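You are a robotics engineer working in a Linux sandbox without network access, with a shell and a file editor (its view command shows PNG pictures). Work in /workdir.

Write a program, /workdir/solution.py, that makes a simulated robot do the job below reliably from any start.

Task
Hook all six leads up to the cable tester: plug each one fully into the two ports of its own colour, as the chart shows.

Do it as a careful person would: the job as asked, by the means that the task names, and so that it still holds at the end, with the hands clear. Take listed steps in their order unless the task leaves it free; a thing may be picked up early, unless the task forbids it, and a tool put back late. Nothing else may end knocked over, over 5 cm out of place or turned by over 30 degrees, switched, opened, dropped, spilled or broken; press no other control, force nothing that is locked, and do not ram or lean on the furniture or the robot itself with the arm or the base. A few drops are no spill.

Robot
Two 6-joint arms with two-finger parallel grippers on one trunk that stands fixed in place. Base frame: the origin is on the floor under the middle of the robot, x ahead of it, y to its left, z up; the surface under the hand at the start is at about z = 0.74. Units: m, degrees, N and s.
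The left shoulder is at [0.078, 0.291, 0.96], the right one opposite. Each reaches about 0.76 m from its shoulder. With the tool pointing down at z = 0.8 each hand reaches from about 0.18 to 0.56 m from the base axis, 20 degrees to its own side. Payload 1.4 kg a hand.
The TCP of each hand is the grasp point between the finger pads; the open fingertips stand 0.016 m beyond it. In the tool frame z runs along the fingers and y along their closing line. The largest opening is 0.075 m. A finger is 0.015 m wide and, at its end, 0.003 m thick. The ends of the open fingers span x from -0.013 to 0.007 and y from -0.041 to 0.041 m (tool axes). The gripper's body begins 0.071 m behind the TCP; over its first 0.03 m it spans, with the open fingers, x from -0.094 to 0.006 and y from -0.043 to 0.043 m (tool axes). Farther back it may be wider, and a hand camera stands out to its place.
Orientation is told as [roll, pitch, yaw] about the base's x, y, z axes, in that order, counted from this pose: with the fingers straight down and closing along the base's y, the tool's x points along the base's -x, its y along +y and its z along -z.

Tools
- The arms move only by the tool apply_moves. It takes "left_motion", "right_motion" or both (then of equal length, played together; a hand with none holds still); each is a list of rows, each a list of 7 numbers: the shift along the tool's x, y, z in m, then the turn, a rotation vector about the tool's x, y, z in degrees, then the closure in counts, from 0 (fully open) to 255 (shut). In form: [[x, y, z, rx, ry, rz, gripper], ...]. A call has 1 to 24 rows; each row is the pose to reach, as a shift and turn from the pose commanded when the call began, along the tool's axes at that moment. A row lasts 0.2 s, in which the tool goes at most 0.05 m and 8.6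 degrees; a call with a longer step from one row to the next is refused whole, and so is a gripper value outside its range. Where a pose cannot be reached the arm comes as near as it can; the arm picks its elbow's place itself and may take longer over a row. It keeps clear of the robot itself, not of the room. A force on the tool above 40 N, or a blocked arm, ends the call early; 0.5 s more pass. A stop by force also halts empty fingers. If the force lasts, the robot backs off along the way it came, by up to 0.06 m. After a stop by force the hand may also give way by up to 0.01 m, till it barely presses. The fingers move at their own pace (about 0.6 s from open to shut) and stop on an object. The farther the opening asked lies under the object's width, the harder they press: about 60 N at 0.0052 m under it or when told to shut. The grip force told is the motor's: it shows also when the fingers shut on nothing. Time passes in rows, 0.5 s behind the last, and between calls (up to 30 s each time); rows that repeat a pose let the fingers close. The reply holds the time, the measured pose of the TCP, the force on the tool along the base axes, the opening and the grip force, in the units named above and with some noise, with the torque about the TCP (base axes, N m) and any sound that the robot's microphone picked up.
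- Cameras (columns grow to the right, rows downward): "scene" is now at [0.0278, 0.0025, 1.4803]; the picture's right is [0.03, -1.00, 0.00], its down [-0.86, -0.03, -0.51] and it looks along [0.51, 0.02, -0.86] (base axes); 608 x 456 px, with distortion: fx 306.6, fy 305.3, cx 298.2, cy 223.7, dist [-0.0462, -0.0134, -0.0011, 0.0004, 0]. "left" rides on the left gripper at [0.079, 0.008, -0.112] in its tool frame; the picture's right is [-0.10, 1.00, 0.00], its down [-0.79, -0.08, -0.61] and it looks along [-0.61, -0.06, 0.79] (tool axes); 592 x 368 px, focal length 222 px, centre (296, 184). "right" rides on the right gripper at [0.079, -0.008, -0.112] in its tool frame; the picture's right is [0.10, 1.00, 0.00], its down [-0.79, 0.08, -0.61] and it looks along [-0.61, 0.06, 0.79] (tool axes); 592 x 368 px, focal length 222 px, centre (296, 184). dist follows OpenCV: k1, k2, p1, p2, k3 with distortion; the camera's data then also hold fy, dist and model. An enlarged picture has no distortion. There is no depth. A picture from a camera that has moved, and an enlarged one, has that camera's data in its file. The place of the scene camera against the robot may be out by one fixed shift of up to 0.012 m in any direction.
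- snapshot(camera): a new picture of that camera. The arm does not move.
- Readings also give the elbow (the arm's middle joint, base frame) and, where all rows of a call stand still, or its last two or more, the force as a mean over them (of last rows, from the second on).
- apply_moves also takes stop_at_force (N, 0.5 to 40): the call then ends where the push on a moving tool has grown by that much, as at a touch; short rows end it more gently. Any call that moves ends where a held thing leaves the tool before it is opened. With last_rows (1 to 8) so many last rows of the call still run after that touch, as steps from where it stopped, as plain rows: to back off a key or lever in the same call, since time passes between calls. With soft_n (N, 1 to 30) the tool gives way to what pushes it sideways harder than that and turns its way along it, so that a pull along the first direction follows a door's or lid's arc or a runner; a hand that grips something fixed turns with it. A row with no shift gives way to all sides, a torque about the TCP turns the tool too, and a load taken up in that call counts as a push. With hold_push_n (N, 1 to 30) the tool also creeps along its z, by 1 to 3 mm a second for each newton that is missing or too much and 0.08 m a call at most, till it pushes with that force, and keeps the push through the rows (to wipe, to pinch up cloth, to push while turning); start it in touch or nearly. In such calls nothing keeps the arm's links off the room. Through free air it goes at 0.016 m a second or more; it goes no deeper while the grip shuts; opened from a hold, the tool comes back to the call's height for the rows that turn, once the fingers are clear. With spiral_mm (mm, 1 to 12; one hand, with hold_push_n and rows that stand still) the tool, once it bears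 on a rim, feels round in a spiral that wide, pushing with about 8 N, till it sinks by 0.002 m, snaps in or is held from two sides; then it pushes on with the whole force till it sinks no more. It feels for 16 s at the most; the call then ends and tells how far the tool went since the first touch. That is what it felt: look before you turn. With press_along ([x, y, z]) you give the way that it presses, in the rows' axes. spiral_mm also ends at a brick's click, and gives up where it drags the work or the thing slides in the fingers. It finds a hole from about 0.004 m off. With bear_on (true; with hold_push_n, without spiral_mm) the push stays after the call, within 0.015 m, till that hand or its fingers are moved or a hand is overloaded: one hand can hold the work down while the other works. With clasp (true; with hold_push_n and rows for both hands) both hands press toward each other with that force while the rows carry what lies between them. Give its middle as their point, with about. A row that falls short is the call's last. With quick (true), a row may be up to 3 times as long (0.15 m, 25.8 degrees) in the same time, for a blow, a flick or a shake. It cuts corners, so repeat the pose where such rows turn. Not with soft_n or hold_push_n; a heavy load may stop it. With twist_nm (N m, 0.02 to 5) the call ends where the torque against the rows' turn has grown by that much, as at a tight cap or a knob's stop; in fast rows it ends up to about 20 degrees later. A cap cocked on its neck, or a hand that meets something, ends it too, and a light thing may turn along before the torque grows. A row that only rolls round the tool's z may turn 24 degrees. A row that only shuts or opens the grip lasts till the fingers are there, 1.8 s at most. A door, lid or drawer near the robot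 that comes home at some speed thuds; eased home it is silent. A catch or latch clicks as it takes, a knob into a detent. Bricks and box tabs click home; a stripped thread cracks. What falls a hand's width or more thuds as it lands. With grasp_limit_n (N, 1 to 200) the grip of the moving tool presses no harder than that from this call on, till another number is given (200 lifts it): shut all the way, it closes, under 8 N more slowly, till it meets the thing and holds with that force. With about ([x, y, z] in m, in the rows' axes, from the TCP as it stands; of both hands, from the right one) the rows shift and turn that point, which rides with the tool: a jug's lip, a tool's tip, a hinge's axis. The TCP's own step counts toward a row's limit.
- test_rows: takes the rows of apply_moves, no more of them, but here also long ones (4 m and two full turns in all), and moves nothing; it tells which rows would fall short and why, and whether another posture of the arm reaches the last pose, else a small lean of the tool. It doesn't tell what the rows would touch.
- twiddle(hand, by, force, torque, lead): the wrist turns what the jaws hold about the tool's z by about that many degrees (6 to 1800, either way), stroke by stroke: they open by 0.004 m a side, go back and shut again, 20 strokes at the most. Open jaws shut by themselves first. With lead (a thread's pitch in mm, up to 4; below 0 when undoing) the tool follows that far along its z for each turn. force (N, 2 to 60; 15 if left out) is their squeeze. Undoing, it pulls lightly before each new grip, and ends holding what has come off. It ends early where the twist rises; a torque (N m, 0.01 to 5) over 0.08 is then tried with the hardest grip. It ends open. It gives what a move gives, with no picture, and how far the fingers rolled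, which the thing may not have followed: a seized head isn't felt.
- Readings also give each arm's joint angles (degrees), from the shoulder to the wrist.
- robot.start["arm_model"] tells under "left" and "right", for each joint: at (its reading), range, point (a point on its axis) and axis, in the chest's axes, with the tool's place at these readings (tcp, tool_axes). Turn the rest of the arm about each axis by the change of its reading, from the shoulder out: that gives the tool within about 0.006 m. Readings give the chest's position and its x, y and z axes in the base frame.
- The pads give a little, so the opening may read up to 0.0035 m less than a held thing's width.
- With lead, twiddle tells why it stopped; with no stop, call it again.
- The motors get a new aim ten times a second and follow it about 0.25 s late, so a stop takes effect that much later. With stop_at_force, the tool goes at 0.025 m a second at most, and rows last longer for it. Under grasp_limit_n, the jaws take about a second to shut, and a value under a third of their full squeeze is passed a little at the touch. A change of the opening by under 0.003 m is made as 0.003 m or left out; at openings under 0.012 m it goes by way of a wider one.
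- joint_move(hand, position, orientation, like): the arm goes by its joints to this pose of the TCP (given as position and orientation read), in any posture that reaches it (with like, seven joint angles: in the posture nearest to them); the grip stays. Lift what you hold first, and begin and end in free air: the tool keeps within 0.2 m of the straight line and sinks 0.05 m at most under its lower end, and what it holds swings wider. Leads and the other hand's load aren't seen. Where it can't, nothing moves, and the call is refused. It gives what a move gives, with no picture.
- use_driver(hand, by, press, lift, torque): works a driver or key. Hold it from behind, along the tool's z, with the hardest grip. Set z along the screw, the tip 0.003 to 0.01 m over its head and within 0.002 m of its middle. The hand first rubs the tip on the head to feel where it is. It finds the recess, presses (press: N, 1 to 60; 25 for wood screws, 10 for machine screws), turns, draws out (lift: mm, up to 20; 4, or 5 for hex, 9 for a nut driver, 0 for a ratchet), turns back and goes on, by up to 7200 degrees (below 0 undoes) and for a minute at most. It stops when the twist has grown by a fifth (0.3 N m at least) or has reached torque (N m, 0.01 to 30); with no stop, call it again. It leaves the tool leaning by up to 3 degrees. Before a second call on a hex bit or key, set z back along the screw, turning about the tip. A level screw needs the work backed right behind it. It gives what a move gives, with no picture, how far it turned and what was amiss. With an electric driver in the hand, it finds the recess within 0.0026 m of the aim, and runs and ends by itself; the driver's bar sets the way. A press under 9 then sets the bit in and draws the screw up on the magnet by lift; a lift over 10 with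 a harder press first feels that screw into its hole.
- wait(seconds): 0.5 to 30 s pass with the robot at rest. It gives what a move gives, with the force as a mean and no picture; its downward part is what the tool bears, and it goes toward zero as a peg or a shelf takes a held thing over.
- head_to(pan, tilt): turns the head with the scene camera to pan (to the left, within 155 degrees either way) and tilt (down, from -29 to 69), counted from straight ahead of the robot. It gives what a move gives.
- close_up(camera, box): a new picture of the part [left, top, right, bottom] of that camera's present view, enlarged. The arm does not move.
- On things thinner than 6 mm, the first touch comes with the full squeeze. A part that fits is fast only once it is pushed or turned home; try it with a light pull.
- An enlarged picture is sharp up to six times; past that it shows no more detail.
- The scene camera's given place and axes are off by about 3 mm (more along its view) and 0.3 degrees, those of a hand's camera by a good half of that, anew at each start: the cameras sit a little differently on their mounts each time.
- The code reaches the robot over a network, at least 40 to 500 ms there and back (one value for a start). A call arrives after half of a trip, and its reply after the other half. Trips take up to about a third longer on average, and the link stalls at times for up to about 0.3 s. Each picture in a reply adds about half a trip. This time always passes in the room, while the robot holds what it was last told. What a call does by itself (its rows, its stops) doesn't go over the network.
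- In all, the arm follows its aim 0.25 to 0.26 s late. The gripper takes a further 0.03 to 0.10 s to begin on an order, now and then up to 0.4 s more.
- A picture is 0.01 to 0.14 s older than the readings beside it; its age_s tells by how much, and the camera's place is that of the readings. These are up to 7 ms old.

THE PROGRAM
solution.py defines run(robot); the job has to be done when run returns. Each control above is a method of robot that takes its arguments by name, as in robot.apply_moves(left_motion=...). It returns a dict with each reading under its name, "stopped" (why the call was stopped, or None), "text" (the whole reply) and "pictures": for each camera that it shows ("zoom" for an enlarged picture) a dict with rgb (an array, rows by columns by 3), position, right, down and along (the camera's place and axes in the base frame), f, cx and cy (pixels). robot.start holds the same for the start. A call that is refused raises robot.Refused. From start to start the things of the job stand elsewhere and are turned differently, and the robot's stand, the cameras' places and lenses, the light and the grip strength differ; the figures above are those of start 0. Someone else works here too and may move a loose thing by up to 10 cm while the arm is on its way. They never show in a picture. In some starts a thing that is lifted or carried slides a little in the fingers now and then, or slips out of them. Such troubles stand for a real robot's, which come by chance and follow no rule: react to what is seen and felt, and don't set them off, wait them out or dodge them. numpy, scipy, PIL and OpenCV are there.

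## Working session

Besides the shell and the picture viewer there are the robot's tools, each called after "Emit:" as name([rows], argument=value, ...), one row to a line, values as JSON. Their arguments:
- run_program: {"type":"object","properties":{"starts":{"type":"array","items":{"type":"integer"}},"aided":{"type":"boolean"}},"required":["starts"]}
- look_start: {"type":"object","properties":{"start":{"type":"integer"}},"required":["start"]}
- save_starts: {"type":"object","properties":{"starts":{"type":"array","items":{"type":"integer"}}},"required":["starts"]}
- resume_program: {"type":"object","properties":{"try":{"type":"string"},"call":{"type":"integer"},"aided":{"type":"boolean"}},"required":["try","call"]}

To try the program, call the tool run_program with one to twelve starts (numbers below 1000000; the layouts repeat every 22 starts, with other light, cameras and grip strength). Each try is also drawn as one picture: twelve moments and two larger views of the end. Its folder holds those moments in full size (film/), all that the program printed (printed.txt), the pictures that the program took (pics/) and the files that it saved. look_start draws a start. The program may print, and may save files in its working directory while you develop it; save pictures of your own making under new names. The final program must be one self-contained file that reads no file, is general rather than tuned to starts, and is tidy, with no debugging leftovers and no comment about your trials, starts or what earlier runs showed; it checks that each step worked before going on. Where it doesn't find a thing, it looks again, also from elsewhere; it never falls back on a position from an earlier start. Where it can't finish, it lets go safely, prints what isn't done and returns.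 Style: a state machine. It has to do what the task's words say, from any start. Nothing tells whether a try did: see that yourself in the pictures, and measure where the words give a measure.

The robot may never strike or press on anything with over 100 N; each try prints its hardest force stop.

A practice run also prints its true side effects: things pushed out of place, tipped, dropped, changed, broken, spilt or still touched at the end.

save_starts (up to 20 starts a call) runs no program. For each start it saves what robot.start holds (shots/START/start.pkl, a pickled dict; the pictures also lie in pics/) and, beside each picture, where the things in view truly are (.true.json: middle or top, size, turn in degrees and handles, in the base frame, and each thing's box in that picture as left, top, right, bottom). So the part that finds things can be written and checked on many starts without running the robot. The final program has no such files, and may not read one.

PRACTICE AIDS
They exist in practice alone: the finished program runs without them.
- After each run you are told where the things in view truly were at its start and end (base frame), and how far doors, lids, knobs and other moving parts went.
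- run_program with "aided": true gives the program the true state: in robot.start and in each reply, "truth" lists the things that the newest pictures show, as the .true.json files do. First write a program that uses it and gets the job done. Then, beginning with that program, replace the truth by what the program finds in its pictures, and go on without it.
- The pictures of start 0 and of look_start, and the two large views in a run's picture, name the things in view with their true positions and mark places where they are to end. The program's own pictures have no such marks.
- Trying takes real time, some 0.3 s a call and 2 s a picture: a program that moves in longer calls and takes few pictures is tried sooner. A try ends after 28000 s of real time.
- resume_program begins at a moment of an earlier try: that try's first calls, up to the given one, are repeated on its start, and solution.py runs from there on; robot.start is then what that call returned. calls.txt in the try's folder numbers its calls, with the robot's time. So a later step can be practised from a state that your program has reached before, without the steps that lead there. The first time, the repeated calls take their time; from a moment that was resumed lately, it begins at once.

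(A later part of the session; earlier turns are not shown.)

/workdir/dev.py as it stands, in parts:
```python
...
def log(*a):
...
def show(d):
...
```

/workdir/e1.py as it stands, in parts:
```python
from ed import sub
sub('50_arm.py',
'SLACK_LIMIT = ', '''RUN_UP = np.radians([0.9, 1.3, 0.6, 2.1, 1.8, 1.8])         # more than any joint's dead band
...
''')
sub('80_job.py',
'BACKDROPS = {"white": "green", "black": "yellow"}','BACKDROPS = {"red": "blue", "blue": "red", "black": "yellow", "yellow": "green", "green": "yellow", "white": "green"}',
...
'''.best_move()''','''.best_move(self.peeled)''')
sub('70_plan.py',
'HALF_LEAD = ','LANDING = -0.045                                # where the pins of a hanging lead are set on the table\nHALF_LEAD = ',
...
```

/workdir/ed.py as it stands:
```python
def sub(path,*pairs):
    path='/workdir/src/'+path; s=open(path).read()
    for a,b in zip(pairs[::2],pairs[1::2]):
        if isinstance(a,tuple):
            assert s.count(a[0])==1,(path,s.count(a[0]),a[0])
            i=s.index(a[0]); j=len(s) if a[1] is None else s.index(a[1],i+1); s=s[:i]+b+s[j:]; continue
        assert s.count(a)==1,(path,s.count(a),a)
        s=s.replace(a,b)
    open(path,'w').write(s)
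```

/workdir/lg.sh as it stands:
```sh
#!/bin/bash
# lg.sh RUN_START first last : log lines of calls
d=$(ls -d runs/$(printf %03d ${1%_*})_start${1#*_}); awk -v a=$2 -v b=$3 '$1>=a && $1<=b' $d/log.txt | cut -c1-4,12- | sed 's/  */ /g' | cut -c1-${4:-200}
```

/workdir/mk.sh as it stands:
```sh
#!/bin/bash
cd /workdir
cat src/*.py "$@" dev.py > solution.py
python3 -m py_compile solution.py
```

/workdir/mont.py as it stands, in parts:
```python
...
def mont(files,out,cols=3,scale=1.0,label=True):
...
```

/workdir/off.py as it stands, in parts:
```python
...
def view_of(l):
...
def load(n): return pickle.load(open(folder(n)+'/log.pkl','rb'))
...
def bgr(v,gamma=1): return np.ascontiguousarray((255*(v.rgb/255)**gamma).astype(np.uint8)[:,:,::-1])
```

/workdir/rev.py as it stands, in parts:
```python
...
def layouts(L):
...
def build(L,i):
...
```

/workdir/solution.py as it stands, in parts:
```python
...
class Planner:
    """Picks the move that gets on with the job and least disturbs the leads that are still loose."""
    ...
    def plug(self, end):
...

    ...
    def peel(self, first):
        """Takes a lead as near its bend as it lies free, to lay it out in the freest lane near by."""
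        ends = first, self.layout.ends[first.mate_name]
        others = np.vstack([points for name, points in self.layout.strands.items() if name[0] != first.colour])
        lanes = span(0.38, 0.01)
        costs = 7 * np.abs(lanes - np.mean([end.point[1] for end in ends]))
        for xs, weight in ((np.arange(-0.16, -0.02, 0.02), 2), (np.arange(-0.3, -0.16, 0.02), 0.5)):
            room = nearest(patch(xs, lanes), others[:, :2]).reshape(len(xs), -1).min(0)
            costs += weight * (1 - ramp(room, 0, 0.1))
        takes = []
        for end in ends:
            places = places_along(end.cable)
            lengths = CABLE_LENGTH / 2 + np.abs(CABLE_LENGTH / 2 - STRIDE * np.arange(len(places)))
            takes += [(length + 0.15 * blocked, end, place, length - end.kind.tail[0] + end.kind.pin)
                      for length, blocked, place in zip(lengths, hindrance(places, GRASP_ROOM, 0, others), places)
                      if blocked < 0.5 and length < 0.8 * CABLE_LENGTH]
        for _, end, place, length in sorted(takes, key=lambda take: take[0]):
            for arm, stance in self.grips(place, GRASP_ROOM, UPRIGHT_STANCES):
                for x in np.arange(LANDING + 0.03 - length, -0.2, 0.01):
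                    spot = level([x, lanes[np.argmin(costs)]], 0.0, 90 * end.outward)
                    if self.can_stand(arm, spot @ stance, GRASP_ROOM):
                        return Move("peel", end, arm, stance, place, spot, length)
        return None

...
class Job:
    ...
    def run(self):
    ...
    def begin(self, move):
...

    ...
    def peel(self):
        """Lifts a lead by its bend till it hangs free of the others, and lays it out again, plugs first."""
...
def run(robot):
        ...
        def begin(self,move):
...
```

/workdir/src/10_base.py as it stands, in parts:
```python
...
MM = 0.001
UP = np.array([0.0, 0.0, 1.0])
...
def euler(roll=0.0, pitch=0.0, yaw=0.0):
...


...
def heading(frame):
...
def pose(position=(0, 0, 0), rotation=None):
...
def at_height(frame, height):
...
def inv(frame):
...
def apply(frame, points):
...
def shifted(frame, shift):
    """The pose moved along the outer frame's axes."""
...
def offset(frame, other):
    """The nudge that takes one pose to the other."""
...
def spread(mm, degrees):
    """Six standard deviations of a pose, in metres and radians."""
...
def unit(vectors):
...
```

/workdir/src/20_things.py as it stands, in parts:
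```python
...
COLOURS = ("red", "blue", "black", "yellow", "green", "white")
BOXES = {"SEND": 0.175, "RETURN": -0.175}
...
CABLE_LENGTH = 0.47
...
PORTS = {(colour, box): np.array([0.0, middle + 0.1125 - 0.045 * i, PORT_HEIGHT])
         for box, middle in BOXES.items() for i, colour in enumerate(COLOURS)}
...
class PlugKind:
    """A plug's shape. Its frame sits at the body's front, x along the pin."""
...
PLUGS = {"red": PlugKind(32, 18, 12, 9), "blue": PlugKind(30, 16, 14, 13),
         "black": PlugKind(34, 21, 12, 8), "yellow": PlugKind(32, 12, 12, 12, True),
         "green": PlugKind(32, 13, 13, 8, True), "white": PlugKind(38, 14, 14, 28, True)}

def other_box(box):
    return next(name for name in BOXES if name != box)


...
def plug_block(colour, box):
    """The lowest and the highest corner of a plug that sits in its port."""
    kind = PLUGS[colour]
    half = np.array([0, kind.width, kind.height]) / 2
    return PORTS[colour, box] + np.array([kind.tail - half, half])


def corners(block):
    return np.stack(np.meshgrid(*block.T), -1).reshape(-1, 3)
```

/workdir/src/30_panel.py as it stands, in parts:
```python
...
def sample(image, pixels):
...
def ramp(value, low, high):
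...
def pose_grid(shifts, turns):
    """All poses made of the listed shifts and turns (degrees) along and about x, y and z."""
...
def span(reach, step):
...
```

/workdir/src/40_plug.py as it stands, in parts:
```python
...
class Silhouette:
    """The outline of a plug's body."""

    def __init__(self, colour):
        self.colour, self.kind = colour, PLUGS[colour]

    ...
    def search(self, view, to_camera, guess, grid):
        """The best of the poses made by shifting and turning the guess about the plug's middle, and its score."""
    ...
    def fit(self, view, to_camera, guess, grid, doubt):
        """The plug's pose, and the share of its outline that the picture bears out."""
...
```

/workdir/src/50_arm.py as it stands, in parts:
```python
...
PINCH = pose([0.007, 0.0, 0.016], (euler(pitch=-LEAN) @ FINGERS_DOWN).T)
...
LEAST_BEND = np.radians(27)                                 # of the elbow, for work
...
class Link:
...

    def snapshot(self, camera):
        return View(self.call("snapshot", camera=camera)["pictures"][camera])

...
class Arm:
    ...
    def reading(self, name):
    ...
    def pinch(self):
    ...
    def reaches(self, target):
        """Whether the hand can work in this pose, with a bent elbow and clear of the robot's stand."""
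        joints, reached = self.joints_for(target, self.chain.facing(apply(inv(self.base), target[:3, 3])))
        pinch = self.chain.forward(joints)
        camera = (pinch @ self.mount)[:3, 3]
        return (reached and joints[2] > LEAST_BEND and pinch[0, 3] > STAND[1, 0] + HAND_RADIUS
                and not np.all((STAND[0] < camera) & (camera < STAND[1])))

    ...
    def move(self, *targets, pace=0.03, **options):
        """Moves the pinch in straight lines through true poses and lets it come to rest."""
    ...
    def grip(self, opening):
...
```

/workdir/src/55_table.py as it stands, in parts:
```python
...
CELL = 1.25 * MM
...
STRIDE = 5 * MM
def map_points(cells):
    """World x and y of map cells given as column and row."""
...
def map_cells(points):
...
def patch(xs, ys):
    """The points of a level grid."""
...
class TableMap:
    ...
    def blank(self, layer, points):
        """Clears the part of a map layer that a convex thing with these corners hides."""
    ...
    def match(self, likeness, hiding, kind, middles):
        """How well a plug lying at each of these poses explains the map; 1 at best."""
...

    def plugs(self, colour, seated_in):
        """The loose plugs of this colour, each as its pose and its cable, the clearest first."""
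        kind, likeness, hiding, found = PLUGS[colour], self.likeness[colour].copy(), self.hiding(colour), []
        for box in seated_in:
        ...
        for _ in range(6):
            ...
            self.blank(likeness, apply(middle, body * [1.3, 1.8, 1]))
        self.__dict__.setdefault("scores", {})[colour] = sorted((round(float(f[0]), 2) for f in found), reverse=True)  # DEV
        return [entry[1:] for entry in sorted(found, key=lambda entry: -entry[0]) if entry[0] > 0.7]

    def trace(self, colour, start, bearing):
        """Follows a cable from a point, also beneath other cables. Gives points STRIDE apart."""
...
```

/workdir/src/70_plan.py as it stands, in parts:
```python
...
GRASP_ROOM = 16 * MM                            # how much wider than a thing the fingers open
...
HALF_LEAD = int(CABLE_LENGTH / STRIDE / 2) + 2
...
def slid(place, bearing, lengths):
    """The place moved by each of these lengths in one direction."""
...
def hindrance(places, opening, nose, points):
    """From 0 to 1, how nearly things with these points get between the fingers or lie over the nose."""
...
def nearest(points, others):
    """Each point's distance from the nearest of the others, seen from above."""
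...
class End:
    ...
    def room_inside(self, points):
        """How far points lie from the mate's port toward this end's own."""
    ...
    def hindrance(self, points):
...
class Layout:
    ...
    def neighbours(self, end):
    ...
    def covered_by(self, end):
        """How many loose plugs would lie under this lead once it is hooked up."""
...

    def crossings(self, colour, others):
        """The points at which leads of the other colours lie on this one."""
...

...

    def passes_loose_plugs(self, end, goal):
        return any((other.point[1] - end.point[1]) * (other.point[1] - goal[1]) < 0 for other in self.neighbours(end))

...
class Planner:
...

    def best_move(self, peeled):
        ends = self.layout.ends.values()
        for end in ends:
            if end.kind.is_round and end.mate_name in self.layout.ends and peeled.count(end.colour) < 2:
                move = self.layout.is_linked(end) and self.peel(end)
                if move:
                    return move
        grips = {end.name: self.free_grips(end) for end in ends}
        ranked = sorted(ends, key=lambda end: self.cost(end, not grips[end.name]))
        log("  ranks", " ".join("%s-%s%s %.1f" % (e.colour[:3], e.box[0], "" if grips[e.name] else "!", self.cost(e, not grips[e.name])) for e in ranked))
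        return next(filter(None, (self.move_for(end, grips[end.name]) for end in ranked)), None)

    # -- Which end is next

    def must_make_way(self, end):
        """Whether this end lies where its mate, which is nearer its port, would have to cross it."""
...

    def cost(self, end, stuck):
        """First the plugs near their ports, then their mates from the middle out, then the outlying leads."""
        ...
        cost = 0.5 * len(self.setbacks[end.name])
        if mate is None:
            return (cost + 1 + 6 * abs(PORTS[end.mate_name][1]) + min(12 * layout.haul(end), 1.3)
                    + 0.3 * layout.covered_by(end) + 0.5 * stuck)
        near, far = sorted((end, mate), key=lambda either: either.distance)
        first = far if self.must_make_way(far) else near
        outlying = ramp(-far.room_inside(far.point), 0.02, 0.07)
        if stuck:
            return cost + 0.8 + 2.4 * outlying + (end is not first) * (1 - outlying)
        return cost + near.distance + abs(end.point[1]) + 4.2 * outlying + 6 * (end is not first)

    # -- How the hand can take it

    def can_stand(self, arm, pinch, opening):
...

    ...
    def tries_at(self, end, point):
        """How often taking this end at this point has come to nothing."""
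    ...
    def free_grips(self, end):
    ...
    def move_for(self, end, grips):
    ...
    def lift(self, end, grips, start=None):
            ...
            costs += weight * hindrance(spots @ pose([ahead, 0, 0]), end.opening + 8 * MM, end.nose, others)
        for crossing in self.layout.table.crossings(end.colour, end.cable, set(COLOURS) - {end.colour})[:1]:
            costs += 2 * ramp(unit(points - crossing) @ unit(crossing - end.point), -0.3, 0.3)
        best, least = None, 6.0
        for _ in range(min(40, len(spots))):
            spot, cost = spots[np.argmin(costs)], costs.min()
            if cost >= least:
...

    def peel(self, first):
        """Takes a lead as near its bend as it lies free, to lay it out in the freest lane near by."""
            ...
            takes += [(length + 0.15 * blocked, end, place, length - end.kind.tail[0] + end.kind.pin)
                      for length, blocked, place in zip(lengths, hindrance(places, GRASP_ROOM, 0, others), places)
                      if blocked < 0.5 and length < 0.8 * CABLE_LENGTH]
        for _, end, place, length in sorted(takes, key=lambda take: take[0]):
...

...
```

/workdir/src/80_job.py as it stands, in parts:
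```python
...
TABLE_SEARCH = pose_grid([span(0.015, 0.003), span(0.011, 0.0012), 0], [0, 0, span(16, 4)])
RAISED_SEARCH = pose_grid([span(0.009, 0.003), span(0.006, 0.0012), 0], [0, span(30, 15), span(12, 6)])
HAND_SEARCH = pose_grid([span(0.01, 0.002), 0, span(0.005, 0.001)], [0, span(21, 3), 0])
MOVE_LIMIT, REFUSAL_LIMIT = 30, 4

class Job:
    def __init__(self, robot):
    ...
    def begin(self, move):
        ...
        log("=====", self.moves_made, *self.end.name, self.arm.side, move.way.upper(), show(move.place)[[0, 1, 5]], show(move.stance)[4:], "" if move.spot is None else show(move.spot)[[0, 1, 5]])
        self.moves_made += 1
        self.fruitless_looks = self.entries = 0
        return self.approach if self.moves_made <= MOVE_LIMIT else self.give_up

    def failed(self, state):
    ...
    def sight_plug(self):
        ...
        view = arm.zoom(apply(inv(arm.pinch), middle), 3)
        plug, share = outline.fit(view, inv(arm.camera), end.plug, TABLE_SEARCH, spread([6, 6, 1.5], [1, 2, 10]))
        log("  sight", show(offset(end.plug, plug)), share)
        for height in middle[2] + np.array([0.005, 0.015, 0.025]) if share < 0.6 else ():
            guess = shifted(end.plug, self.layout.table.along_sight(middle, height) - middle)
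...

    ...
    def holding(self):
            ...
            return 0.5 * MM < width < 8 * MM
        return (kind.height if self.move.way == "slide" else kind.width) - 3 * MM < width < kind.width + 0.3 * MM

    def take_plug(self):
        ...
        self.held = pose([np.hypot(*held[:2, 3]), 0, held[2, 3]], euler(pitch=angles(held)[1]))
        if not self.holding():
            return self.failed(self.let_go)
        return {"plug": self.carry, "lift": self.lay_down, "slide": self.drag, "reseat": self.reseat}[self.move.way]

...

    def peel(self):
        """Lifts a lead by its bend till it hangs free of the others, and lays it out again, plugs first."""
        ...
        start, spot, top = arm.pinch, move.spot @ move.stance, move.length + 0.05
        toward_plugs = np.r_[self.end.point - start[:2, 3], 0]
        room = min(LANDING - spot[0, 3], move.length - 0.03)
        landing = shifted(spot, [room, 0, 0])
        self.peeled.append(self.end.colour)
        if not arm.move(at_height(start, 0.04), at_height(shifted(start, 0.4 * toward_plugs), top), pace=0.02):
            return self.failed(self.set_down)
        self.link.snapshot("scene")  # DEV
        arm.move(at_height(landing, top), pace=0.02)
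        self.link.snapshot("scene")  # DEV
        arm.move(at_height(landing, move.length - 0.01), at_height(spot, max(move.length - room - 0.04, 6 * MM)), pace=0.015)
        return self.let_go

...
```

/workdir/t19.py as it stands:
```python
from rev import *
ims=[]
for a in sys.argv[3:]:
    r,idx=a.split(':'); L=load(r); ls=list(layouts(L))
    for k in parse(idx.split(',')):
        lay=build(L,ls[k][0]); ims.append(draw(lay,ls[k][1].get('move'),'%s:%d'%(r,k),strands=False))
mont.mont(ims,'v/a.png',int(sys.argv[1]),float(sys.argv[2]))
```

View /workdir/v/a.png

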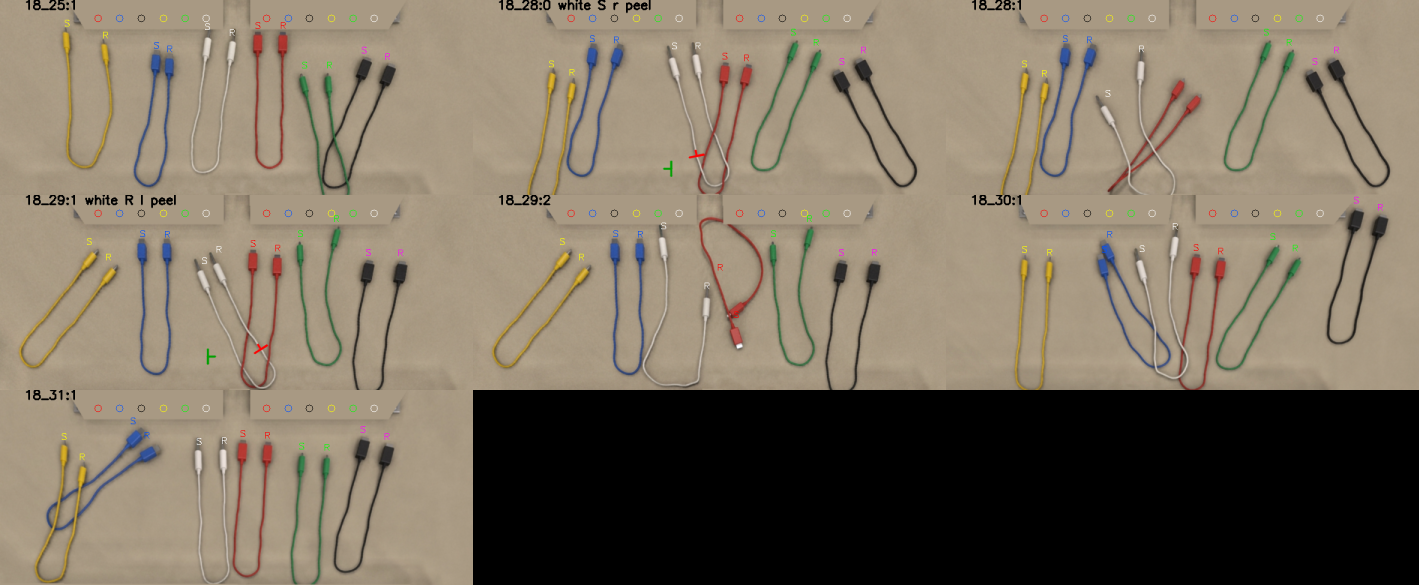

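```bash
cd /workdir && python3 - <<'E'
from ed import sub
sub('50_arm.py','''        return (reached and joints[2] > LEAST_BEND and pinch''','''        way = pinch[:2, 3] - self.chain.points[0, :2]
        return (reached and joints[2] > LEAST_BEND and np.arctan2(-self.outward * way[1], way[0]) < MOST_ACROSS
                and pinch''',
'STAND = ','MOST_ACROSS = np.radians(61)                                # of the arm, in front of the trunk\nSTAND = ')
E
cat > x19.py <<'E'
def experiment(robot):
    class J(Job):
        colour=None
        def plan(self):
            lay=self.layout; P=Planner(lay,self.arms,self.setbacks)
            if self.colour is None:
                y=self.head.base[1,3]; self.colour='black' if y>.05 else 'blue' if y<-.025 else 'red'
                return self.begin(P.peel(lay.ends[self.colour,'SEND']))
            if self.moves_made>1: return None
            e=min((e for e in lay.ends.values() if e.colour==self.colour and e.plug is not None),key=lambda e:e.distance)
            return self.begin(P.plug(e))
    J(robot).run()
E
./mk.sh x19.py && sed -i 's/90 \* end.outward/-90 * end.outward/; s/blocked < 0.5/blocked < 0.5 and length > 0.262/' solution.py; grep -h "stopped in row" runs/018_start29/log.txt | head -1
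```

```text
  31   43.1    >> ["stopped in row 6 (right hand): the force on the tool changed by as much as was asked; the commanded pose now lies on the row's line, as far along as the tool got"]
```

Emit:
run_program(starts=[3,7,8], aided=true)

```text
start 3: the program ran to its end; ended at 116 s after 63 calls; force stops 0; side effects: none; picture: runs/019_start3/film.png
truly, at the start (base frame, m): white lead middle [0.356, 0.058, 0.742]; white plug middle [0.514, 0.061, 0.747], turned -98.0 degrees; white plug middle [0.507, 0.009, 0.747], turned -98.0 degrees; yellow lead middle [0.354, 0.206, 0.744]; yellow plug middle [0.471, 0.293, 0.746], turned -68.0 degrees; yellow plug middle [0.498, 0.248, 0.746], turned -66.0 degrees; green lead middle [0.287, -0.192, 0.744]; green plug middle [0.428, -0.14, 0.746], turned -76.0 degrees; green plug middle [0.428, -0.192, 0.746], turned -85.0 degrees; blue lead middle [0.344, 0.206, 0.744]; blue plug middle [0.488, 0.179, 0.747], turned -107.0 degrees; blue plug middle [0.47, 0.13, 0.747], turned -108.0 degrees; red lead middle [0.369, -0.069, 0.742]; red plug middle [0.513, -0.044, 0.746], turned -90.0 degrees; red plug middle [0.513, -0.096, 0.746], turned -90.0 degrees; black lead middle [0.319, -0.236, 0.742]
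truly, at the end (base frame, m): white lead middle [0.356, 0.058, 0.742]; white plug middle [0.514, 0.061, 0.747], turned -98.0 degrees; white plug middle [0.507, 0.009, 0.747], turned -98.0 degrees; yellow lead middle [0.354, 0.206, 0.744]; yellow plug middle [0.471, 0.293, 0.746], turned -68.0 degrees; yellow plug middle [0.498, 0.248, 0.746], turned -66.0 degrees; green lead middle [0.287, -0.192, 0.744]; green plug middle [0.428, -0.141, 0.746], turned -76.0 degrees; green plug middle [0.428, -0.192, 0.747], turned -85.0 degrees; blue lead middle [0.344, 0.206, 0.744]; blue plug middle [0.488, 0.179, 0.747], turned -107.0 degrees; blue plug middle [0.47, 0.13, 0.747], turned -108.0 degrees; red lead middle [0.365, -0.066, 0.745]; red plug middle [0.472, -0.048, 0.746], turned 118.0 degrees; red plug middle [0.528, -0.042, 0.746], turned 111.0 degrees; black lead middle [0.319, -0.236, 0.742]
real 121 cpu 6

start 7: the program ran to its end; ended at 104 s after 74 calls; force stops 0; side effects: none; picture: runs/019_start7/film.png
truly, at the start (base frame, m): white lead middle [0.303, 0.037, 0.744]; white plug middle [0.436, 0.122, 0.747], turned -68.0 degrees; white plug middle [0.451, 0.089, 0.747], turned -65.0 degrees; yellow lead middle [0.343, 0.427, 0.742]; yellow plug middle [0.472, 0.355, 0.746], turned -129.0 degrees; yellow plug middle [0.44, 0.315, 0.746], turned -129.0 degrees; green lead middle [0.366, -0.184, 0.744]; green plug middle [0.506, -0.142, 0.746], turned -84.0 degrees; green plug middle [0.51, -0.194, 0.746], turned -84.0 degrees; blue lead middle [0.342, 0.221, 0.742]; blue plug middle [0.487, 0.247, 0.747], turned -90.0 degrees; blue plug middle [0.487, 0.195, 0.747], turned -90.0 degrees; red lead middle [0.317, 0.003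, 0.744]; red plug middle [0.466, 0.016, 0.746], turned -92.0 degrees; red plug middle [0.456, -0.034, 0.746], turned -92.0 degrees; black lead middle [0.297, -0.249, 0.744]
truly, at the end (base frame, m): white lead middle [0.303, 0.037, 0.744]; white plug middle [0.436, 0.122, 0.747], turned -68.0 degrees; white plug middle [0.451, 0.089, 0.747], turned -65.0 degrees; yellow lead middle [0.343, 0.427, 0.742]; yellow plug middle [0.472, 0.355, 0.746], turned -129.0 degrees; yellow plug middle [0.44, 0.315, 0.746], turned -129.0 degrees; green lead middle [0.366, -0.184, 0.744]; green plug middle [0.506, -0.142, 0.746], turned -84.0 degrees; green plug middle [0.51, -0.194, 0.746], turned -84.0 degrees; blue lead middle [0.364, 0.253, 0.755]; blue plug middle [0.457, 0.159, 0.747], turned 76.0 degrees; blue plug middle [0.541, 0.292, 0.782], turned 90.0 degrees; red lead middle [0.317, 0.003, 0.744]; red plug middle [0.466, 0.016, 0.746], turned -92.0 degrees; red plug middle [0.456, -0.034, 0.746], turned -92.0 degrees; black lead middle [0.297, -0.249, 0.744]
real 120 cpu 6

start 8: the program ran to its end; ended at 101 s after 74 calls; force stops 0; side effects: none; picture: runs/019_start8/film.png
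truly, at the start (base frame, m): white lead middle [0.331, 0.014, 0.744]; white plug middle [0.489, -0.007, 0.747], turned -104.0 degrees; white plug middle [0.471, -0.057, 0.747], turned -105.0 degrees; yellow lead middle [0.307, 0.215, 0.742]; yellow plug middle [0.454, 0.23, 0.746], turned -95.0 degrees; yellow plug middle [0.45, 0.178, 0.746], turned -95.0 degrees; green lead middle [0.342, -0.239, 0.742]; green plug middle [0.479, -0.288, 0.746], turned -120.0 degrees; green plug middle [0.453, -0.333, 0.746], turned -120.0 degrees; blue lead middle [0.352, -0.011, 0.743]; blue plug middle [0.45, 0.093, 0.747], turned -60.0 degrees; blue plug middle [0.487, 0.054, 0.747], turned -55.0 degrees; red lead middle [0.31, -0.132, 0.742]; red plug middle [0.457, -0.127, 0.746], turned -98.0 degrees; red plug middle [0.449, -0.178, 0.746], turned -98.0 degrees; black lead middle [0.404, -0.451, 0.742]
truly, at the end (base frame, m): white lead middle [0.331, 0.014, 0.744]; white plug middle [0.489, -0.007, 0.747], turned -104.0 degrees; white plug middle [0.471, -0.057, 0.747], turned -105.0 degrees; yellow lead middle [0.307, 0.215, 0.742]; yellow plug middle [0.454, 0.23, 0.746], turned -95.0 degrees; yellow plug middle [0.45, 0.178, 0.746], turned -95.0 degrees; green lead middle [0.342, -0.239, 0.742]; green plug middle [0.479, -0.288, 0.746], turned -120.0 degrees; green plug middle [0.453, -0.333, 0.746], turned -120.0 degrees; blue lead middle [0.352, -0.011, 0.743]; blue plug middle [0.45, 0.093, 0.747], turned -60.0 degrees; blue plug middle [0.487, 0.054, 0.747], turned -55.0 degrees; red lead middle [0.31, -0.132, 0.742]; red plug middle [0.457, -0.127, 0.746], turned -98.0 degrees; red plug middle [0.449, -0.178, 0.746], turned -98.0 degrees; black lead middle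 [0.421, -0.339, 0.752]
real 121 cpu 6
```

```bash
cd /workdir && for s in 3 7 8; do echo "# $s"; ./lg.sh 19_$s 40 99 150 | grep -v ranks; done; python3 t19.py 3 .6 19_3:1 19_7:1 19_8:1
```

```text
# 3
 48 ===== 1 red RETURN right PLUG [-88.7 -58. 17. ] [-0. 0.] 
 53 sight [ 3.5 8.5 -1.6 -0.2 0.3 8.8] 0.74
 55 >> ["stopped in row 4 (right hand): the force on the tool changed by as much as was asked; the commanded pose now lies on the row's line, as far a
 56 shut [ 3.5 -4.5 1.5 -0.6 -0.5 -0.1] width 20.20 18.00
 56 FAILED in take_plug
# 7
 46 ===== 1 blue SEND left PLUG [-46.7 166.8 5.5] [-0. 0.] 
 51 sight [-1.7 -1.1 -1.2 -0.5 0.7 -2.2] 0.95
 54 shut [-0.3 0.1 -0.7 0. 0. -0.1] width 15.00 16.00
 57 gauge [20.3 -0.2 5.2 0.2 -0.5 0.5] change [ 1. 0.2 -1.2] 0.59
 57 clearance 10.22
 60 miss [-1.81 -0.37 -1.43] sag [ 0.08 -0.07 -0.07 -0.24 0.23 0.01]
 62 miss [-0.64 0.26 -0.97] sag [ 0. -0.07 -0.33 0.11 -0.17 0.1 ]
 64 press to 4.0 f 3 tip [ 4.74 0.07 -0.11] [-3.2, -0.5, -0.4]
 65 >> ['heard: snap']
 66 press to 12.7 f 20 tip [15.59 -0.23 -0.21] [-5.6, -1.6, 5.7]
# 8
 46 ===== 1 black RETURN right PLUG [ -89.7 -430.3 -4.5] [-0. 0.] 
 51 sight [ 1. 1.2 -1.5 0.2 -0.9 3.2] 0.97
 54 shut [-1. 0.6 -1.1 -0. 0.1 0.1] width 20.10 21.00
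 57 gauge [20.1 0.3 5.3 0.1 -1.3 0.3] change [ 0.2 0.4 -0.4] 0.68
 57 clearance 9.42
 60 miss [-1.95 -1.63 -2.41] sag [ 0. -0.1 -0.34 0.23 -0.09 0.04]
 62 miss [-0.68 0.83 -0.06] sag [ 0. 0.02 -0.48 0.3 0.09 0.03]
 64 press to 4.0 f 3 tip [ 3.18 -0.27 -0.11] [-8.0, -0.6, 3.4]
 65 >> ['heard: snap']
 66 press to 8.0 f 20 tip [10.11 0. -0.11] [-3.7, 0.6, -1.2]
```

View /workdir/v/a.png

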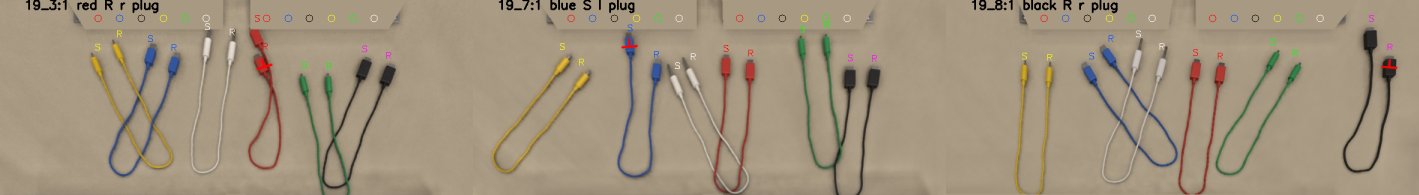

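```bash
cd /workdir && cat > t22.py <<'E'
from off import *
ims=[]
for r in sys.argv[1:]:
    L=load(r)
    for i,l in enumerate(L):
        if i>20 and l[0]=='snapshot' and l[1]['camera']=='scene':
            im=bgr(view_of(l))[110:400,120:480].copy(); cv2.putText(im,'%s %d'%(r,i),(5,15),0,.5,(0,0,255),1); ims.append(im)
mont.mont(ims,'v/a.png',4,1.25)
E
python3 t22.py 18_28 18_29 18_30
```

```text
(no output)
```

View /workdir/v/a.png

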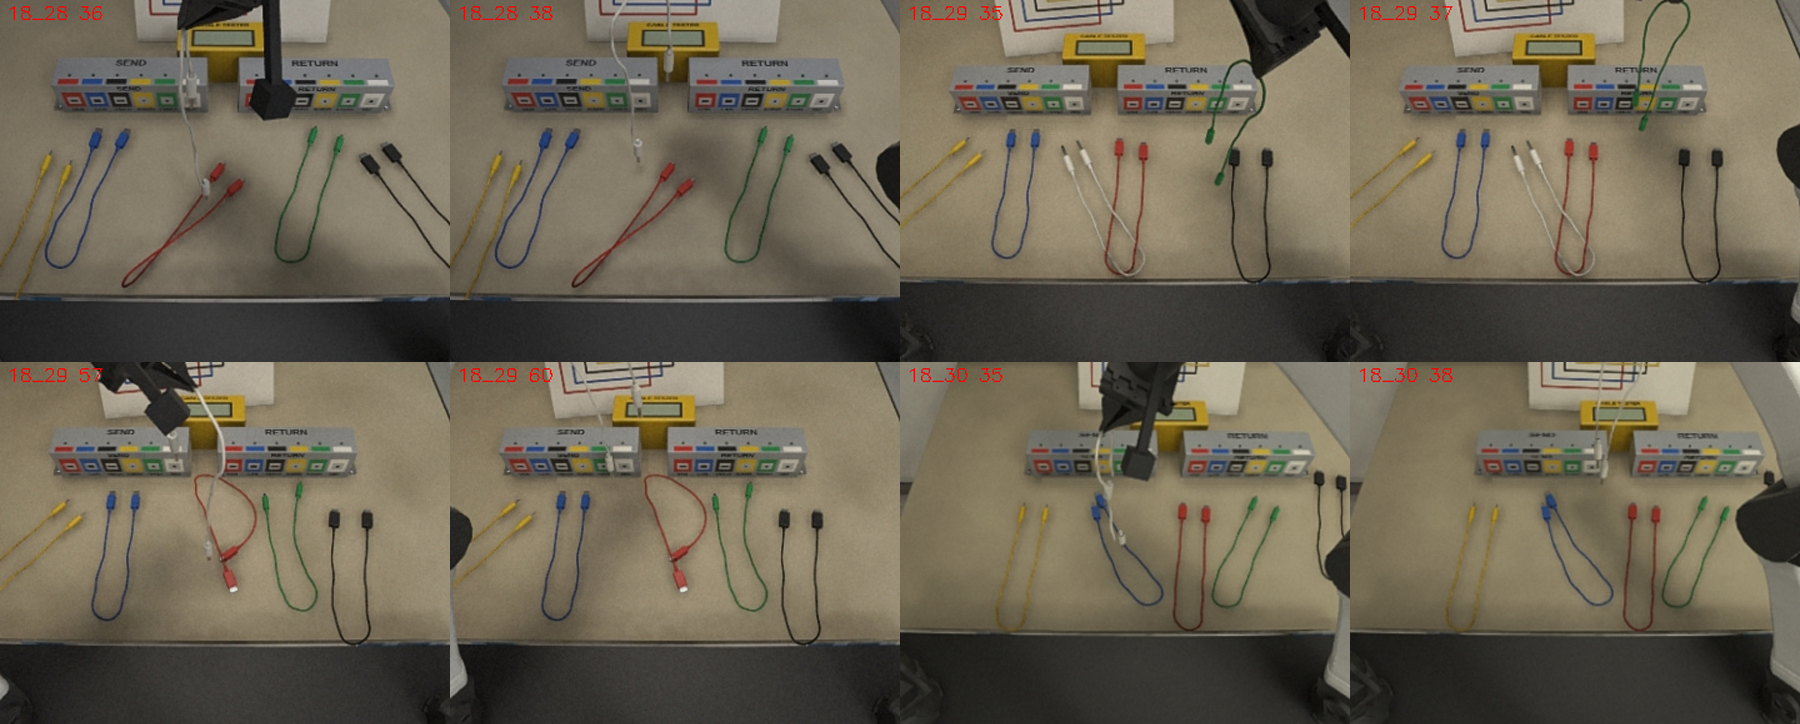

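```bash
cd /workdir && for d in runs/01[3-9]_*; do python3 - $d <<'E'
import sys,re,collections
w=collections.defaultdict(list)
for l in open(sys.argv[1]+'/log.txt'):
    m=re.search(r'shut.*width (\S+) (\S+)',l)
    if m and float(m[1])>8: w[int(float(m[2]))].append(round(float(m[1])-float(m[2]),1))
if w: print(sys.argv[1][5:],' '.join('%d:%s'%(k,','.join('%g'%x for x in v[:7])) for k,v in sorted(w.items())))
E
done
```

```text
015_start0 12:-1.9,-1.6,-1.6 13:-1.8,-1.8 14:-1.4,-1.4 16:-0.9,-0.9 18:-1.1 21:-0.8,-0.8,-9.5
015_start1 12:-1.7,-1.7,-1.5,-1.2 13:-1.4,-1.9 14:-1.8,-1.8 16:-0.9,-0.9,-0.9 18:-1,-1,-1 21:-1,-1,-0.7
015_start10 12:-1.6,-1.6,-1.6 13:-1.8,-1.8 14:-1.8,-1.8 16:-0.9,-0.9 18:-0.7,-0.7 21:-0.8,-0.8,-0.8,2,-0.8,-0.8,1
015_start3 12:-1.4,4.9,-1.4,-1.7,-1.7,-1.7,-1.4 13:-1.8,-1.8 14:-1.7,-1.7 16:-1,-0.8 18:-1.1,-1.1,-0.8,-1.1 21:-1,-1,-0.8
015_start5 12:-1.5,-1.8,-1.5 13:-1.6,-1.3,-1.3 14:-1.4,-1.7,-1.4 16:-1,-1.3,-1,-1,-1 18:-0.9,-0.9,-0.9 21:-0.9,-0.9,-0.9,-0.9,-0.9
015_start8 12:-1.6,-1.6,-1.5 13:-1.8,-1.8 14:-1.4,-1.4,-1.8 16:-0.9,-0.9 18:-0.8,-0.8,2.1,-0.8 21:-0.8,-0.9,-0.9,-0.9,-0.9
019_start3 18:2.2
019_start7 16:-1
019_start8 21:-0.9
```

```bash
cd /workdir && cat > e2.py <<'E'
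from ed import sub
sub('70_plan.py',
('    def crossings(self, colour, others):','    def passes_loose'),'''    def crossings(self, lower, upper):
        """The points at which one lead lies under another."""
        return np.vstack([np.zeros((0, 2))] + [self.table.crossings(lower, cable, [upper])
                                               for cable in self.cables[lower]])

    def is_pinned(self, end):
        """Whether this end's cable first meets one of the other loose leads from below."""
        cable = np.vstack([end.cable, self.strands.get(end.mate_name, end.strand)[HALF_LEAD::-1, :2]])

        def first(crossings):
            return np.min(np.flatnonzero(nearest(cable, crossings) < 8 * MM), initial=len(cable))

        return any(first(self.crossings(end.colour, colour)) < first(self.crossings(colour, end.colour))
                   for colour in {other.colour for other in self.neighbours(end)})

    def journey(self, colour):
        """How far to the left a lead has to go to lie between its ports."""
        return np.mean([PORTS[colour, box][1] for box in BOXES]) - np.mean([cable[0, 1] for cable in self.cables[colour]])

    def needs_peeling(self, end):
        """Of two linked leads that go the same way, one with round plugs is peeled, else the outer one."""
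        def rank(colour):
            return PLUGS[colour].is_round, abs(self.journey(colour))

        return any(rank(end.colour) > rank(colour) and self.journey(end.colour) * self.journey(colour) > 0
                   and len(self.crossings(end.colour, colour)) and len(self.crossings(colour, end.colour))
                   for colour in {other.colour for other in self.neighbours(end)})

''',
('    def best_move(self, peeled):','    # -- Which end'),'''    def best_move(self, peeled):
        layout, ends = self.layout, self.layout.ends.values()
        grips = {end.name: self.free_grips(end) for end in ends}
        peels = {end.colour: self.peel(end) for end in ends if end.outward > 0 and end.mate_name in layout.ends
                 and peeled.count(end.colour) < 3 and layout.needs_peeling(end)}
        costs = {end.name: 0.9 if peels.get(end.colour) else self.cost(end, not grips[end.name]) for end in ends}
        ranked = sorted(ends, key=lambda end: costs[end.name])
        log("  ranks", " ".join("%s-%s%s %.1f" % (e.colour[:3], e.box[0], "" if grips[e.name] else "!", costs[e.name]) for e in ranked))
        return next(filter(None, (peels.get(end.colour) or self.move_for(end, grips[end.name]) for end in ranked)), None)

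''',
('        if mate is None:\n            return (cost','    # -- How the hand'),'''        if mate is None:
            return (cost + 1 + 6 * abs(PORTS[end.mate_name][1]) + 1.5 * layout.is_pinned(end)
                    + 0.2 * layout.covered_by(end) + 0.5 * stuck)
        near, far = sorted((end, mate), key=lambda either: either.distance)
        first = far if self.must_make_way(far) else near
        outlying = ramp(-far.room_inside(far.point), 0.02, 0.07)
        cost += 2 * (first is far and layout.is_pinned(far))
        if stuck:
            return cost + 0.8 + 4.2 * outlying + (end is not first) * (1 - outlying)
        return cost + near.distance + abs(end.point[1]) + 5.5 * outlying + 6 * (end is not first)

''',
'''        for crossing in self.layout.table.crossings(end.colour, end.cable, set(COLOURS) - {end.colour})[:1]:
            costs += 2 * ramp(unit(points - crossing) @ unit(crossing - end.point), -0.3, 0.3)
''','''        for crossing in self.layout.table.crossings(end.colour, end.cable, set(COLOURS) - {end.colour})[:1]:
            costs += 6 * ramp(unit(points - crossing) @ unit(crossing - end.point), 0.1, 0.6)
        shortening = np.linalg.norm(end.point - end.cable[-1]) - np.linalg.norm(points - end.cable[-1], axis=1)
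        costs += 8 * np.maximum(shortening - 0.05, 0)
''',
'''                      for length, blocked, place in zip(lengths, hindrance(places, GRASP_ROOM, 0, others), places)
                      if blocked < 0.5 and length < 0.8 * CABLE_LENGTH]''','''                      for length, blocked, place in zip(lengths, hindrance(places, GRASP_ROOM, 0, others), places)
                      if blocked < 0.5 and length < 0.75 * CABLE_LENGTH and not self.tries_at(end, place[:2, 3])]''',
'''    def peel(self, first):''','''    def rolled(self, move):
        """A pose of the hand that tips a flat plug, held on its side, most of the way over; None if there is no room."""
        turn = 58 * (-1) ** len(self.setbacks[move.end.name])
        pinches = (at_height(place, 9 * MM) @ pose(rotation=euler(roll)) @ move.stance
                   for place in slid(move.place, heading(move.place) + 180, (0.005, 0.02, 0.04, 0.06))
                   for roll in (turn, -turn))
        return next((pinch for pinch in pinches if self.can_stand(move.arm, pinch, move.opening)), None)

    def peel(self, first):''')
sub('80_job.py',
'''        self.peeled.append(self.end.colour)
''','',
'''        self.moves_made += 1
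''','''        self.moves_made += 1
        self.peeled += [self.end.colour] * (move.way == "peel")
''',
'''        toward_plugs = np.r_[self.end.point - start[:2, 3], 0]
''','',
'shifted(start, 0.4 * toward_plugs)','shifted(start, [0.04, 0, 0])',
'''        return (kind.height if self.move.way == "slide" else kind.width) - 3 * MM < width < kind.width + 0.3 * MM
''','''        return kind.width - 3 * MM < width < kind.width + 0.3 * MM and not self.holding_sideways()

    def holding_sideways(self):
        kind = self.end.kind
        return not kind.is_round and kind.height - 3 * MM < self.arm.reading("gripper_width") < kind.height
''',
'''        if not self.holding():
            return self.failed(self.let_go)
        return {"plug"''','''        if not self.holding():
            return self.failed(self.roll_over if self.holding_sideways() else self.let_go)
        return {"plug"''',
'''    def peel(self):''','''    def roll_over(self):
        """Tips a flat plug that lies on its side onto its face."""
        arm = self.arm
        rolled = Planner(self.layout, self.arms, self.setbacks).rolled(self.move)
        log("NOTE roll", None if rolled is None else show(rolled))
        if rolled is None:
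            return self.drag if self.move.way == "slide" else self.let_go
        upright = pose(rolled[:3, 3], arm.pinch[:3, :3])
        arm.move(upright, shifted(rolled, 4 * MM * UP), rolled, pace=0.02)
        arm.grip(self.move.opening)
        away = rolled @ inv(PINCH) @ pose([0, 0, -0.035]) @ PINCH
        arm.move(away, at_height(upright, 0.05), pace=0.02)
        return self.clear

    def peel(self):''',
'''        self.link.snapshot("scene")  # DEV
        arm.move(at_height(landing, top), pace=0.02)
        self.link.snapshot("scene")  # DEV
''','''        arm.move(at_height(landing, top), pace=0.02)
''','MOVE_LIMIT, REFUSAL_LIMIT = 30','MOVE_LIMIT, REFUSAL_LIMIT = 32')
E
python3 e2.py && ./mk.sh && python3 t17.py 4 .5 15_0:0,3,4 15_10:0,4 15_5:3 15_8:0 18_28:1 | cut -c1-220
```

```text
15_0 0Traceback (most recent call last):
  File "/workdir/t17.py", line 10, in <module>
    t0=time.time(); print(r,k,end=''); m=Planner(lay,arms,t.get('setbacks',{n:[] for n in PORTS})).best_move()
                                         ~~~~~~~~~~~~~~~~~~~~~~~~~~~~~~~~~~~~~~~~~~~~~~~~~~~~~~~~~~~~~~~~~~~^^
TypeError: Planner.best_move() missing 1 required positional argument: 'peeled'
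```

```bash
cd /workdir && sed -i 's/best_move()/best_move([])/' t17.py && python3 t17.py 4 .5 15_0:0,3,4 15_10:0,4 15_5:3 15_8:0 18_28:1 | cut -c1-170
```

```text
15_0 0  ranks whi-S 0.1 red-R 0.1 blu-S 0.2 gre-R 0.9 gre-S 0.9 yel-R 6.0 whi-R 6.0 red-S 6.0 blu-R 6.2 bla-S 7.9 yel-S 12.0 bla-R 14.0
   -> plug ('white', 'SEND') left [-0.  0.] 0.7s
15_0 3  ranks gre-R 0.9 gre-S 0.9 red-S 1.6 blu-R 2.5 whi-R 3.1 bla-S 7.9 yel-R 8.0 bla-R 14.0 yel-S 14.0
   -> peel ('green', 'RETURN') right [ 40. 180.] 0.6s
15_0 4  ranks red-S 1.6 blu-R 2.5 whi-R 3.1 gre-S 4.0 bla-S 7.9 yel-R 8.0 bla-R 14.0 yel-S 14.0
   -> plug ('red', 'SEND') left [-0.  0.] 0.4s
15_10 0  ranks red-S 0.1 whi-S 0.1 blu-S 0.2 gre-R 0.2 bla-S 0.9 bla-R 0.9 whi-R 6.0 yel-R 6.1 red-R 6.1 blu-R 6.2 gre-S 6.2 yel-S 12.1
   -> lift ('red', 'SEND') right [-0.  0.] 0.8s
15_10 4  ranks bla-R 0.9 bla-S 0.9 red-S 1.4 whi-R 1.6 blu-R 2.5 gre-S 2.5 yel-R 6.1 yel-S 12.1
   -> peel ('black', 'RETURN') right [40.  0.] 0.5s
15_5 3  ranks red-R 0.1 blu-S 0.2 gre-R 0.2 whi-R 1.6 yel-R 6.0 bla-S 6.0 red-S 6.1 gre-S 6.2 blu-R 6.2 yel-S 12.1 bla-R 12.1
   -> plug ('red', 'RETURN') right [-0.  0.] 0.5s
15_8 0  ranks red-R 0.1 blu-S 0.2 gre-R 0.2 whi-S 0.9 whi-R 0.9 yel-R 6.0 red-S 6.0 bla-S 6.1 gre-S 6.2 blu-R 6.2 yel-S 12.0 bla-R 12.2
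   -> plug ('red', 'RETURN') right [-0.  0.] 0.9s
18_28 1  ranks gre-R 0.2 blu-S 0.2 whi-R 0.7 bla-S 5.9 yel-R 6.0 gre-S 6.2 blu-R 6.2 whi-S 6.7 bla-R 12.0 yel-S 12.0
   -> plug ('green', 'RETURN') right [-0.  0.] 0.5s
```

```bash
cd /workdir && cat > e3.py <<'E'
from ed import sub
sub('20_things.py',
'''

def other_box''','''SIDEWAYS = {colour: PlugKind(*np.array([kind.length, kind.height, kind.width, kind.pin]) / MM)
            for colour, kind in PLUGS.items() if not kind.is_round}


def other_box''')
sub('20_things.py','True)}SIDEWAYS','True)}\nSIDEWAYS') if 'True)}SIDEWAYS' in open('src/20_things.py').read() else 0
sub('40_plug.py','''    def __init__(self, colour):
        self.colour, self.kind = colour, PLUGS[colour]''','''    def __init__(self, colour, kinds=PLUGS):
        self.colour, self.kind = colour, kinds[colour]''')
sub('55_table.py',
('    def plugs(self, colour, seated_in):','        self.__dict__'),'''    def best_match(self, likeness, hiding, kind, point):
        """The score and the middle of the best plug near a point."""
        middle = pose([*point, kind.height / 2])
        for grid in (pose_grid([span(0.015, 0.003), span(0.015, 0.003), 0], [0, 0, span(90, 10)]),
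                     pose_grid([span(0.007, 0.001), span(0.002, 0.0005), 0],
                               [0, 0, np.r_[span(9, 1.5), 180 + span(9, 1.5)]])):
            scores = self.match(likeness, hiding, kind, middle @ grid)
            middle = middle @ grid[np.argmax(scores)]
        return scores.max(), middle

    def plugs(self, colour, seated_in):
        """The loose plugs of this colour, each as its pose and its cable, the clearest first."""
        likeness, hiding, found = self.likeness[colour].copy(), self.hiding(colour), []
        for box in seated_in:
            self.blank(likeness, corners(plug_block(colour, box)))
        for _ in range(6):
            _, thickest, _, cell = cv2.minMaxLoc(cv2.GaussianBlur(likeness, (0, 0), 5 * MM / CELL))
            if thickest < 0.4:
                break
            matches = [(*self.best_match(likeness, hiding, kinds[colour], map_points(cell)), kinds[colour])
                       for kinds in (PLUGS, SIDEWAYS) if colour in kinds]
            score, middle, kind = max(matches, key=lambda match: match[0])
            body = patch(span(0.5, 0.1) * kind.length, span(0.4, 0.2) * kind.width)
            if score > 0.4 and sample(likeness, map_cells(apply(middle, body))).mean() > 0.45:
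                plug = at_height(middle, PLUGS[colour].height / 2) @ pose(-kind.middle)
                cable = self.trace(colour, apply(plug, kind.tail), heading(plug) + 180)
                found.append((score + 0.3 * ramp(len(cable) * STRIDE, 0.02, 0.1), plug, cable))
            self.blank(likeness, apply(middle, body * [1.3, 1.8, 1]))
'''))
sub('80_job.py','''        for height in middle[2] + np.array''','''        if share < 0.6 and end.colour in SIDEWAYS:
            tipped, better = Silhouette(end.colour, SIDEWAYS).fit(
                view, inv(arm.camera), at_height(end.plug, end.kind.width / 2), TABLE_SEARCH, TABLE_DOUBT)
            log("  sight sideways", show(offset(end.plug, tipped)), better)
            if better > share + 0.15:
                plug, share = at_height(tipped, end.kind.height / 2), better
        for height in middle[2] + np.array''',
'TABLE_SEARCH, spread([6, 6, 1.5], [1, 2, 10]))','TABLE_SEARCH, TABLE_DOUBT)',
'RAISED_SEARCH = ','TABLE_DOUBT = spread([6, 6, 1.5], [1, 2, 10])\nRAISED_SEARCH = ')
E
python3 e3.py && sed -n 42,50p src/20_things.py && ./mk.sh && cat > t23.py <<'E'
from rev import *
for a in sys.argv[1:]:
    r,k=a.split(':'); L=load(r); lay=build(L,list(layouts(L))[int(k)][0]); print(a,{c:s for c,s in lay.table.scores.items() if c in SIDEWAYS})
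E
python3 t23.py 18_28:1 16_0:1 16_3:2 18_29:2 18_30:1 19_3:1 15_0:0 15_10:0
```

```text
  File "/workdir/e3.py", line 43
    '''))
        ^
SyntaxError: unmatched ')'
python3.13: can't open file '/workdir/t23.py': [Errno 2] No such file or directory
```

```bash
cd /workdir && sed -i "43s/'''))/''')/" e3.py && python3 e3.py && sed -n 40,48p src/20_things.py && ./mk.sh && cat > t23.py <<'E'
from rev import *
for a in sys.argv[1:]:
    r,k=a.split(':'); L=load(r); lay=build(L,list(layouts(L))[int(k)][0]); print(a,{c:s for c,s in lay.table.scores.items() if c in SIDEWAYS})
E
python3 t23.py 18_28:1 16_0:1 16_3:2 18_29:2 18_30:1 19_3:1 15_0:0 15_10:0
```

```text
PLUGS = {"red": PlugKind(32, 18, 12, 9), "blue": PlugKind(30, 16, 14, 13),
         "black": PlugKind(34, 21, 12, 8), "yellow": PlugKind(32, 12, 12, 12, True),
         "green": PlugKind(32, 13, 13, 8, True), "white": PlugKind(38, 14, 14, 28, True)}
SIDEWAYS = {colour: PlugKind(*np.array([kind.length, kind.height, kind.width, kind.pin]) / MM)
            for colour, kind in PLUGS.items() if not kind.is_round}


def other_box(box):
    return next(name for name in BOXES if name != box)
18_28:1 {'red': [1.16, 1.15], 'blue': [1.2, 1.19], 'black': [1.21, 1.21]}
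16_0:1 {'red': [1.21, 1.18], 'blue': [1.2, 1.18], 'black': [1.24, 1.2]}
16_3:2 {'red': [1.25, 1.19], 'blue': [1.28, 1.25], 'black': [1.22, 1.21]}
18_29:2 {'red': [1.19, 1.17], 'blue': [1.24, 1.22], 'black': [1.08, 1.06]}
18_30:1 {'red': [1.19, 1.16], 'blue': [1.28, 1.23], 'black': [1.12, 1.12]}
19_3:1 {'red': [1.16, 1.05], 'blue': [1.2, 1.18], 'black': [1.09, 1.05]}
15_0:0 {'red': [1.22, 1.18], 'blue': [1.21, 1.19], 'black': [1.19, 1.17]}
15_10:0 {'red': [1.22, 1.21], 'blue': [1.28, 1.27], 'black': [1.15, 1.07, 1.0]}
```

```bash
cd /workdir && python3 - <<'E'
from ed import sub
sub('55_table.py',('            matches = [(*self','            body = patch'),'''            kind = PLUGS[colour]
            score, middle = self.best_match(likeness, hiding, kind, map_points(cell))
            if colour in SIDEWAYS:
                tipped_score, tipped = self.best_match(likeness, hiding, SIDEWAYS[colour], map_points(cell))
                if tipped_score - 0.15 > score:
                    score, middle, kind = tipped_score - 0.15, tipped, SIDEWAYS[colour]
''')
E
./mk.sh; python3 t23.py 18_28:1 15_10:0
```

```text
18_28:1 {'red': [1.01, 1.0], 'blue': [1.14, 1.13], 'black': [1.16, 1.12]}
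15_10:0 {'red': [1.11, 1.1], 'blue': [1.24, 1.2], 'black': [1.05, 1.05, 0.94]}
```

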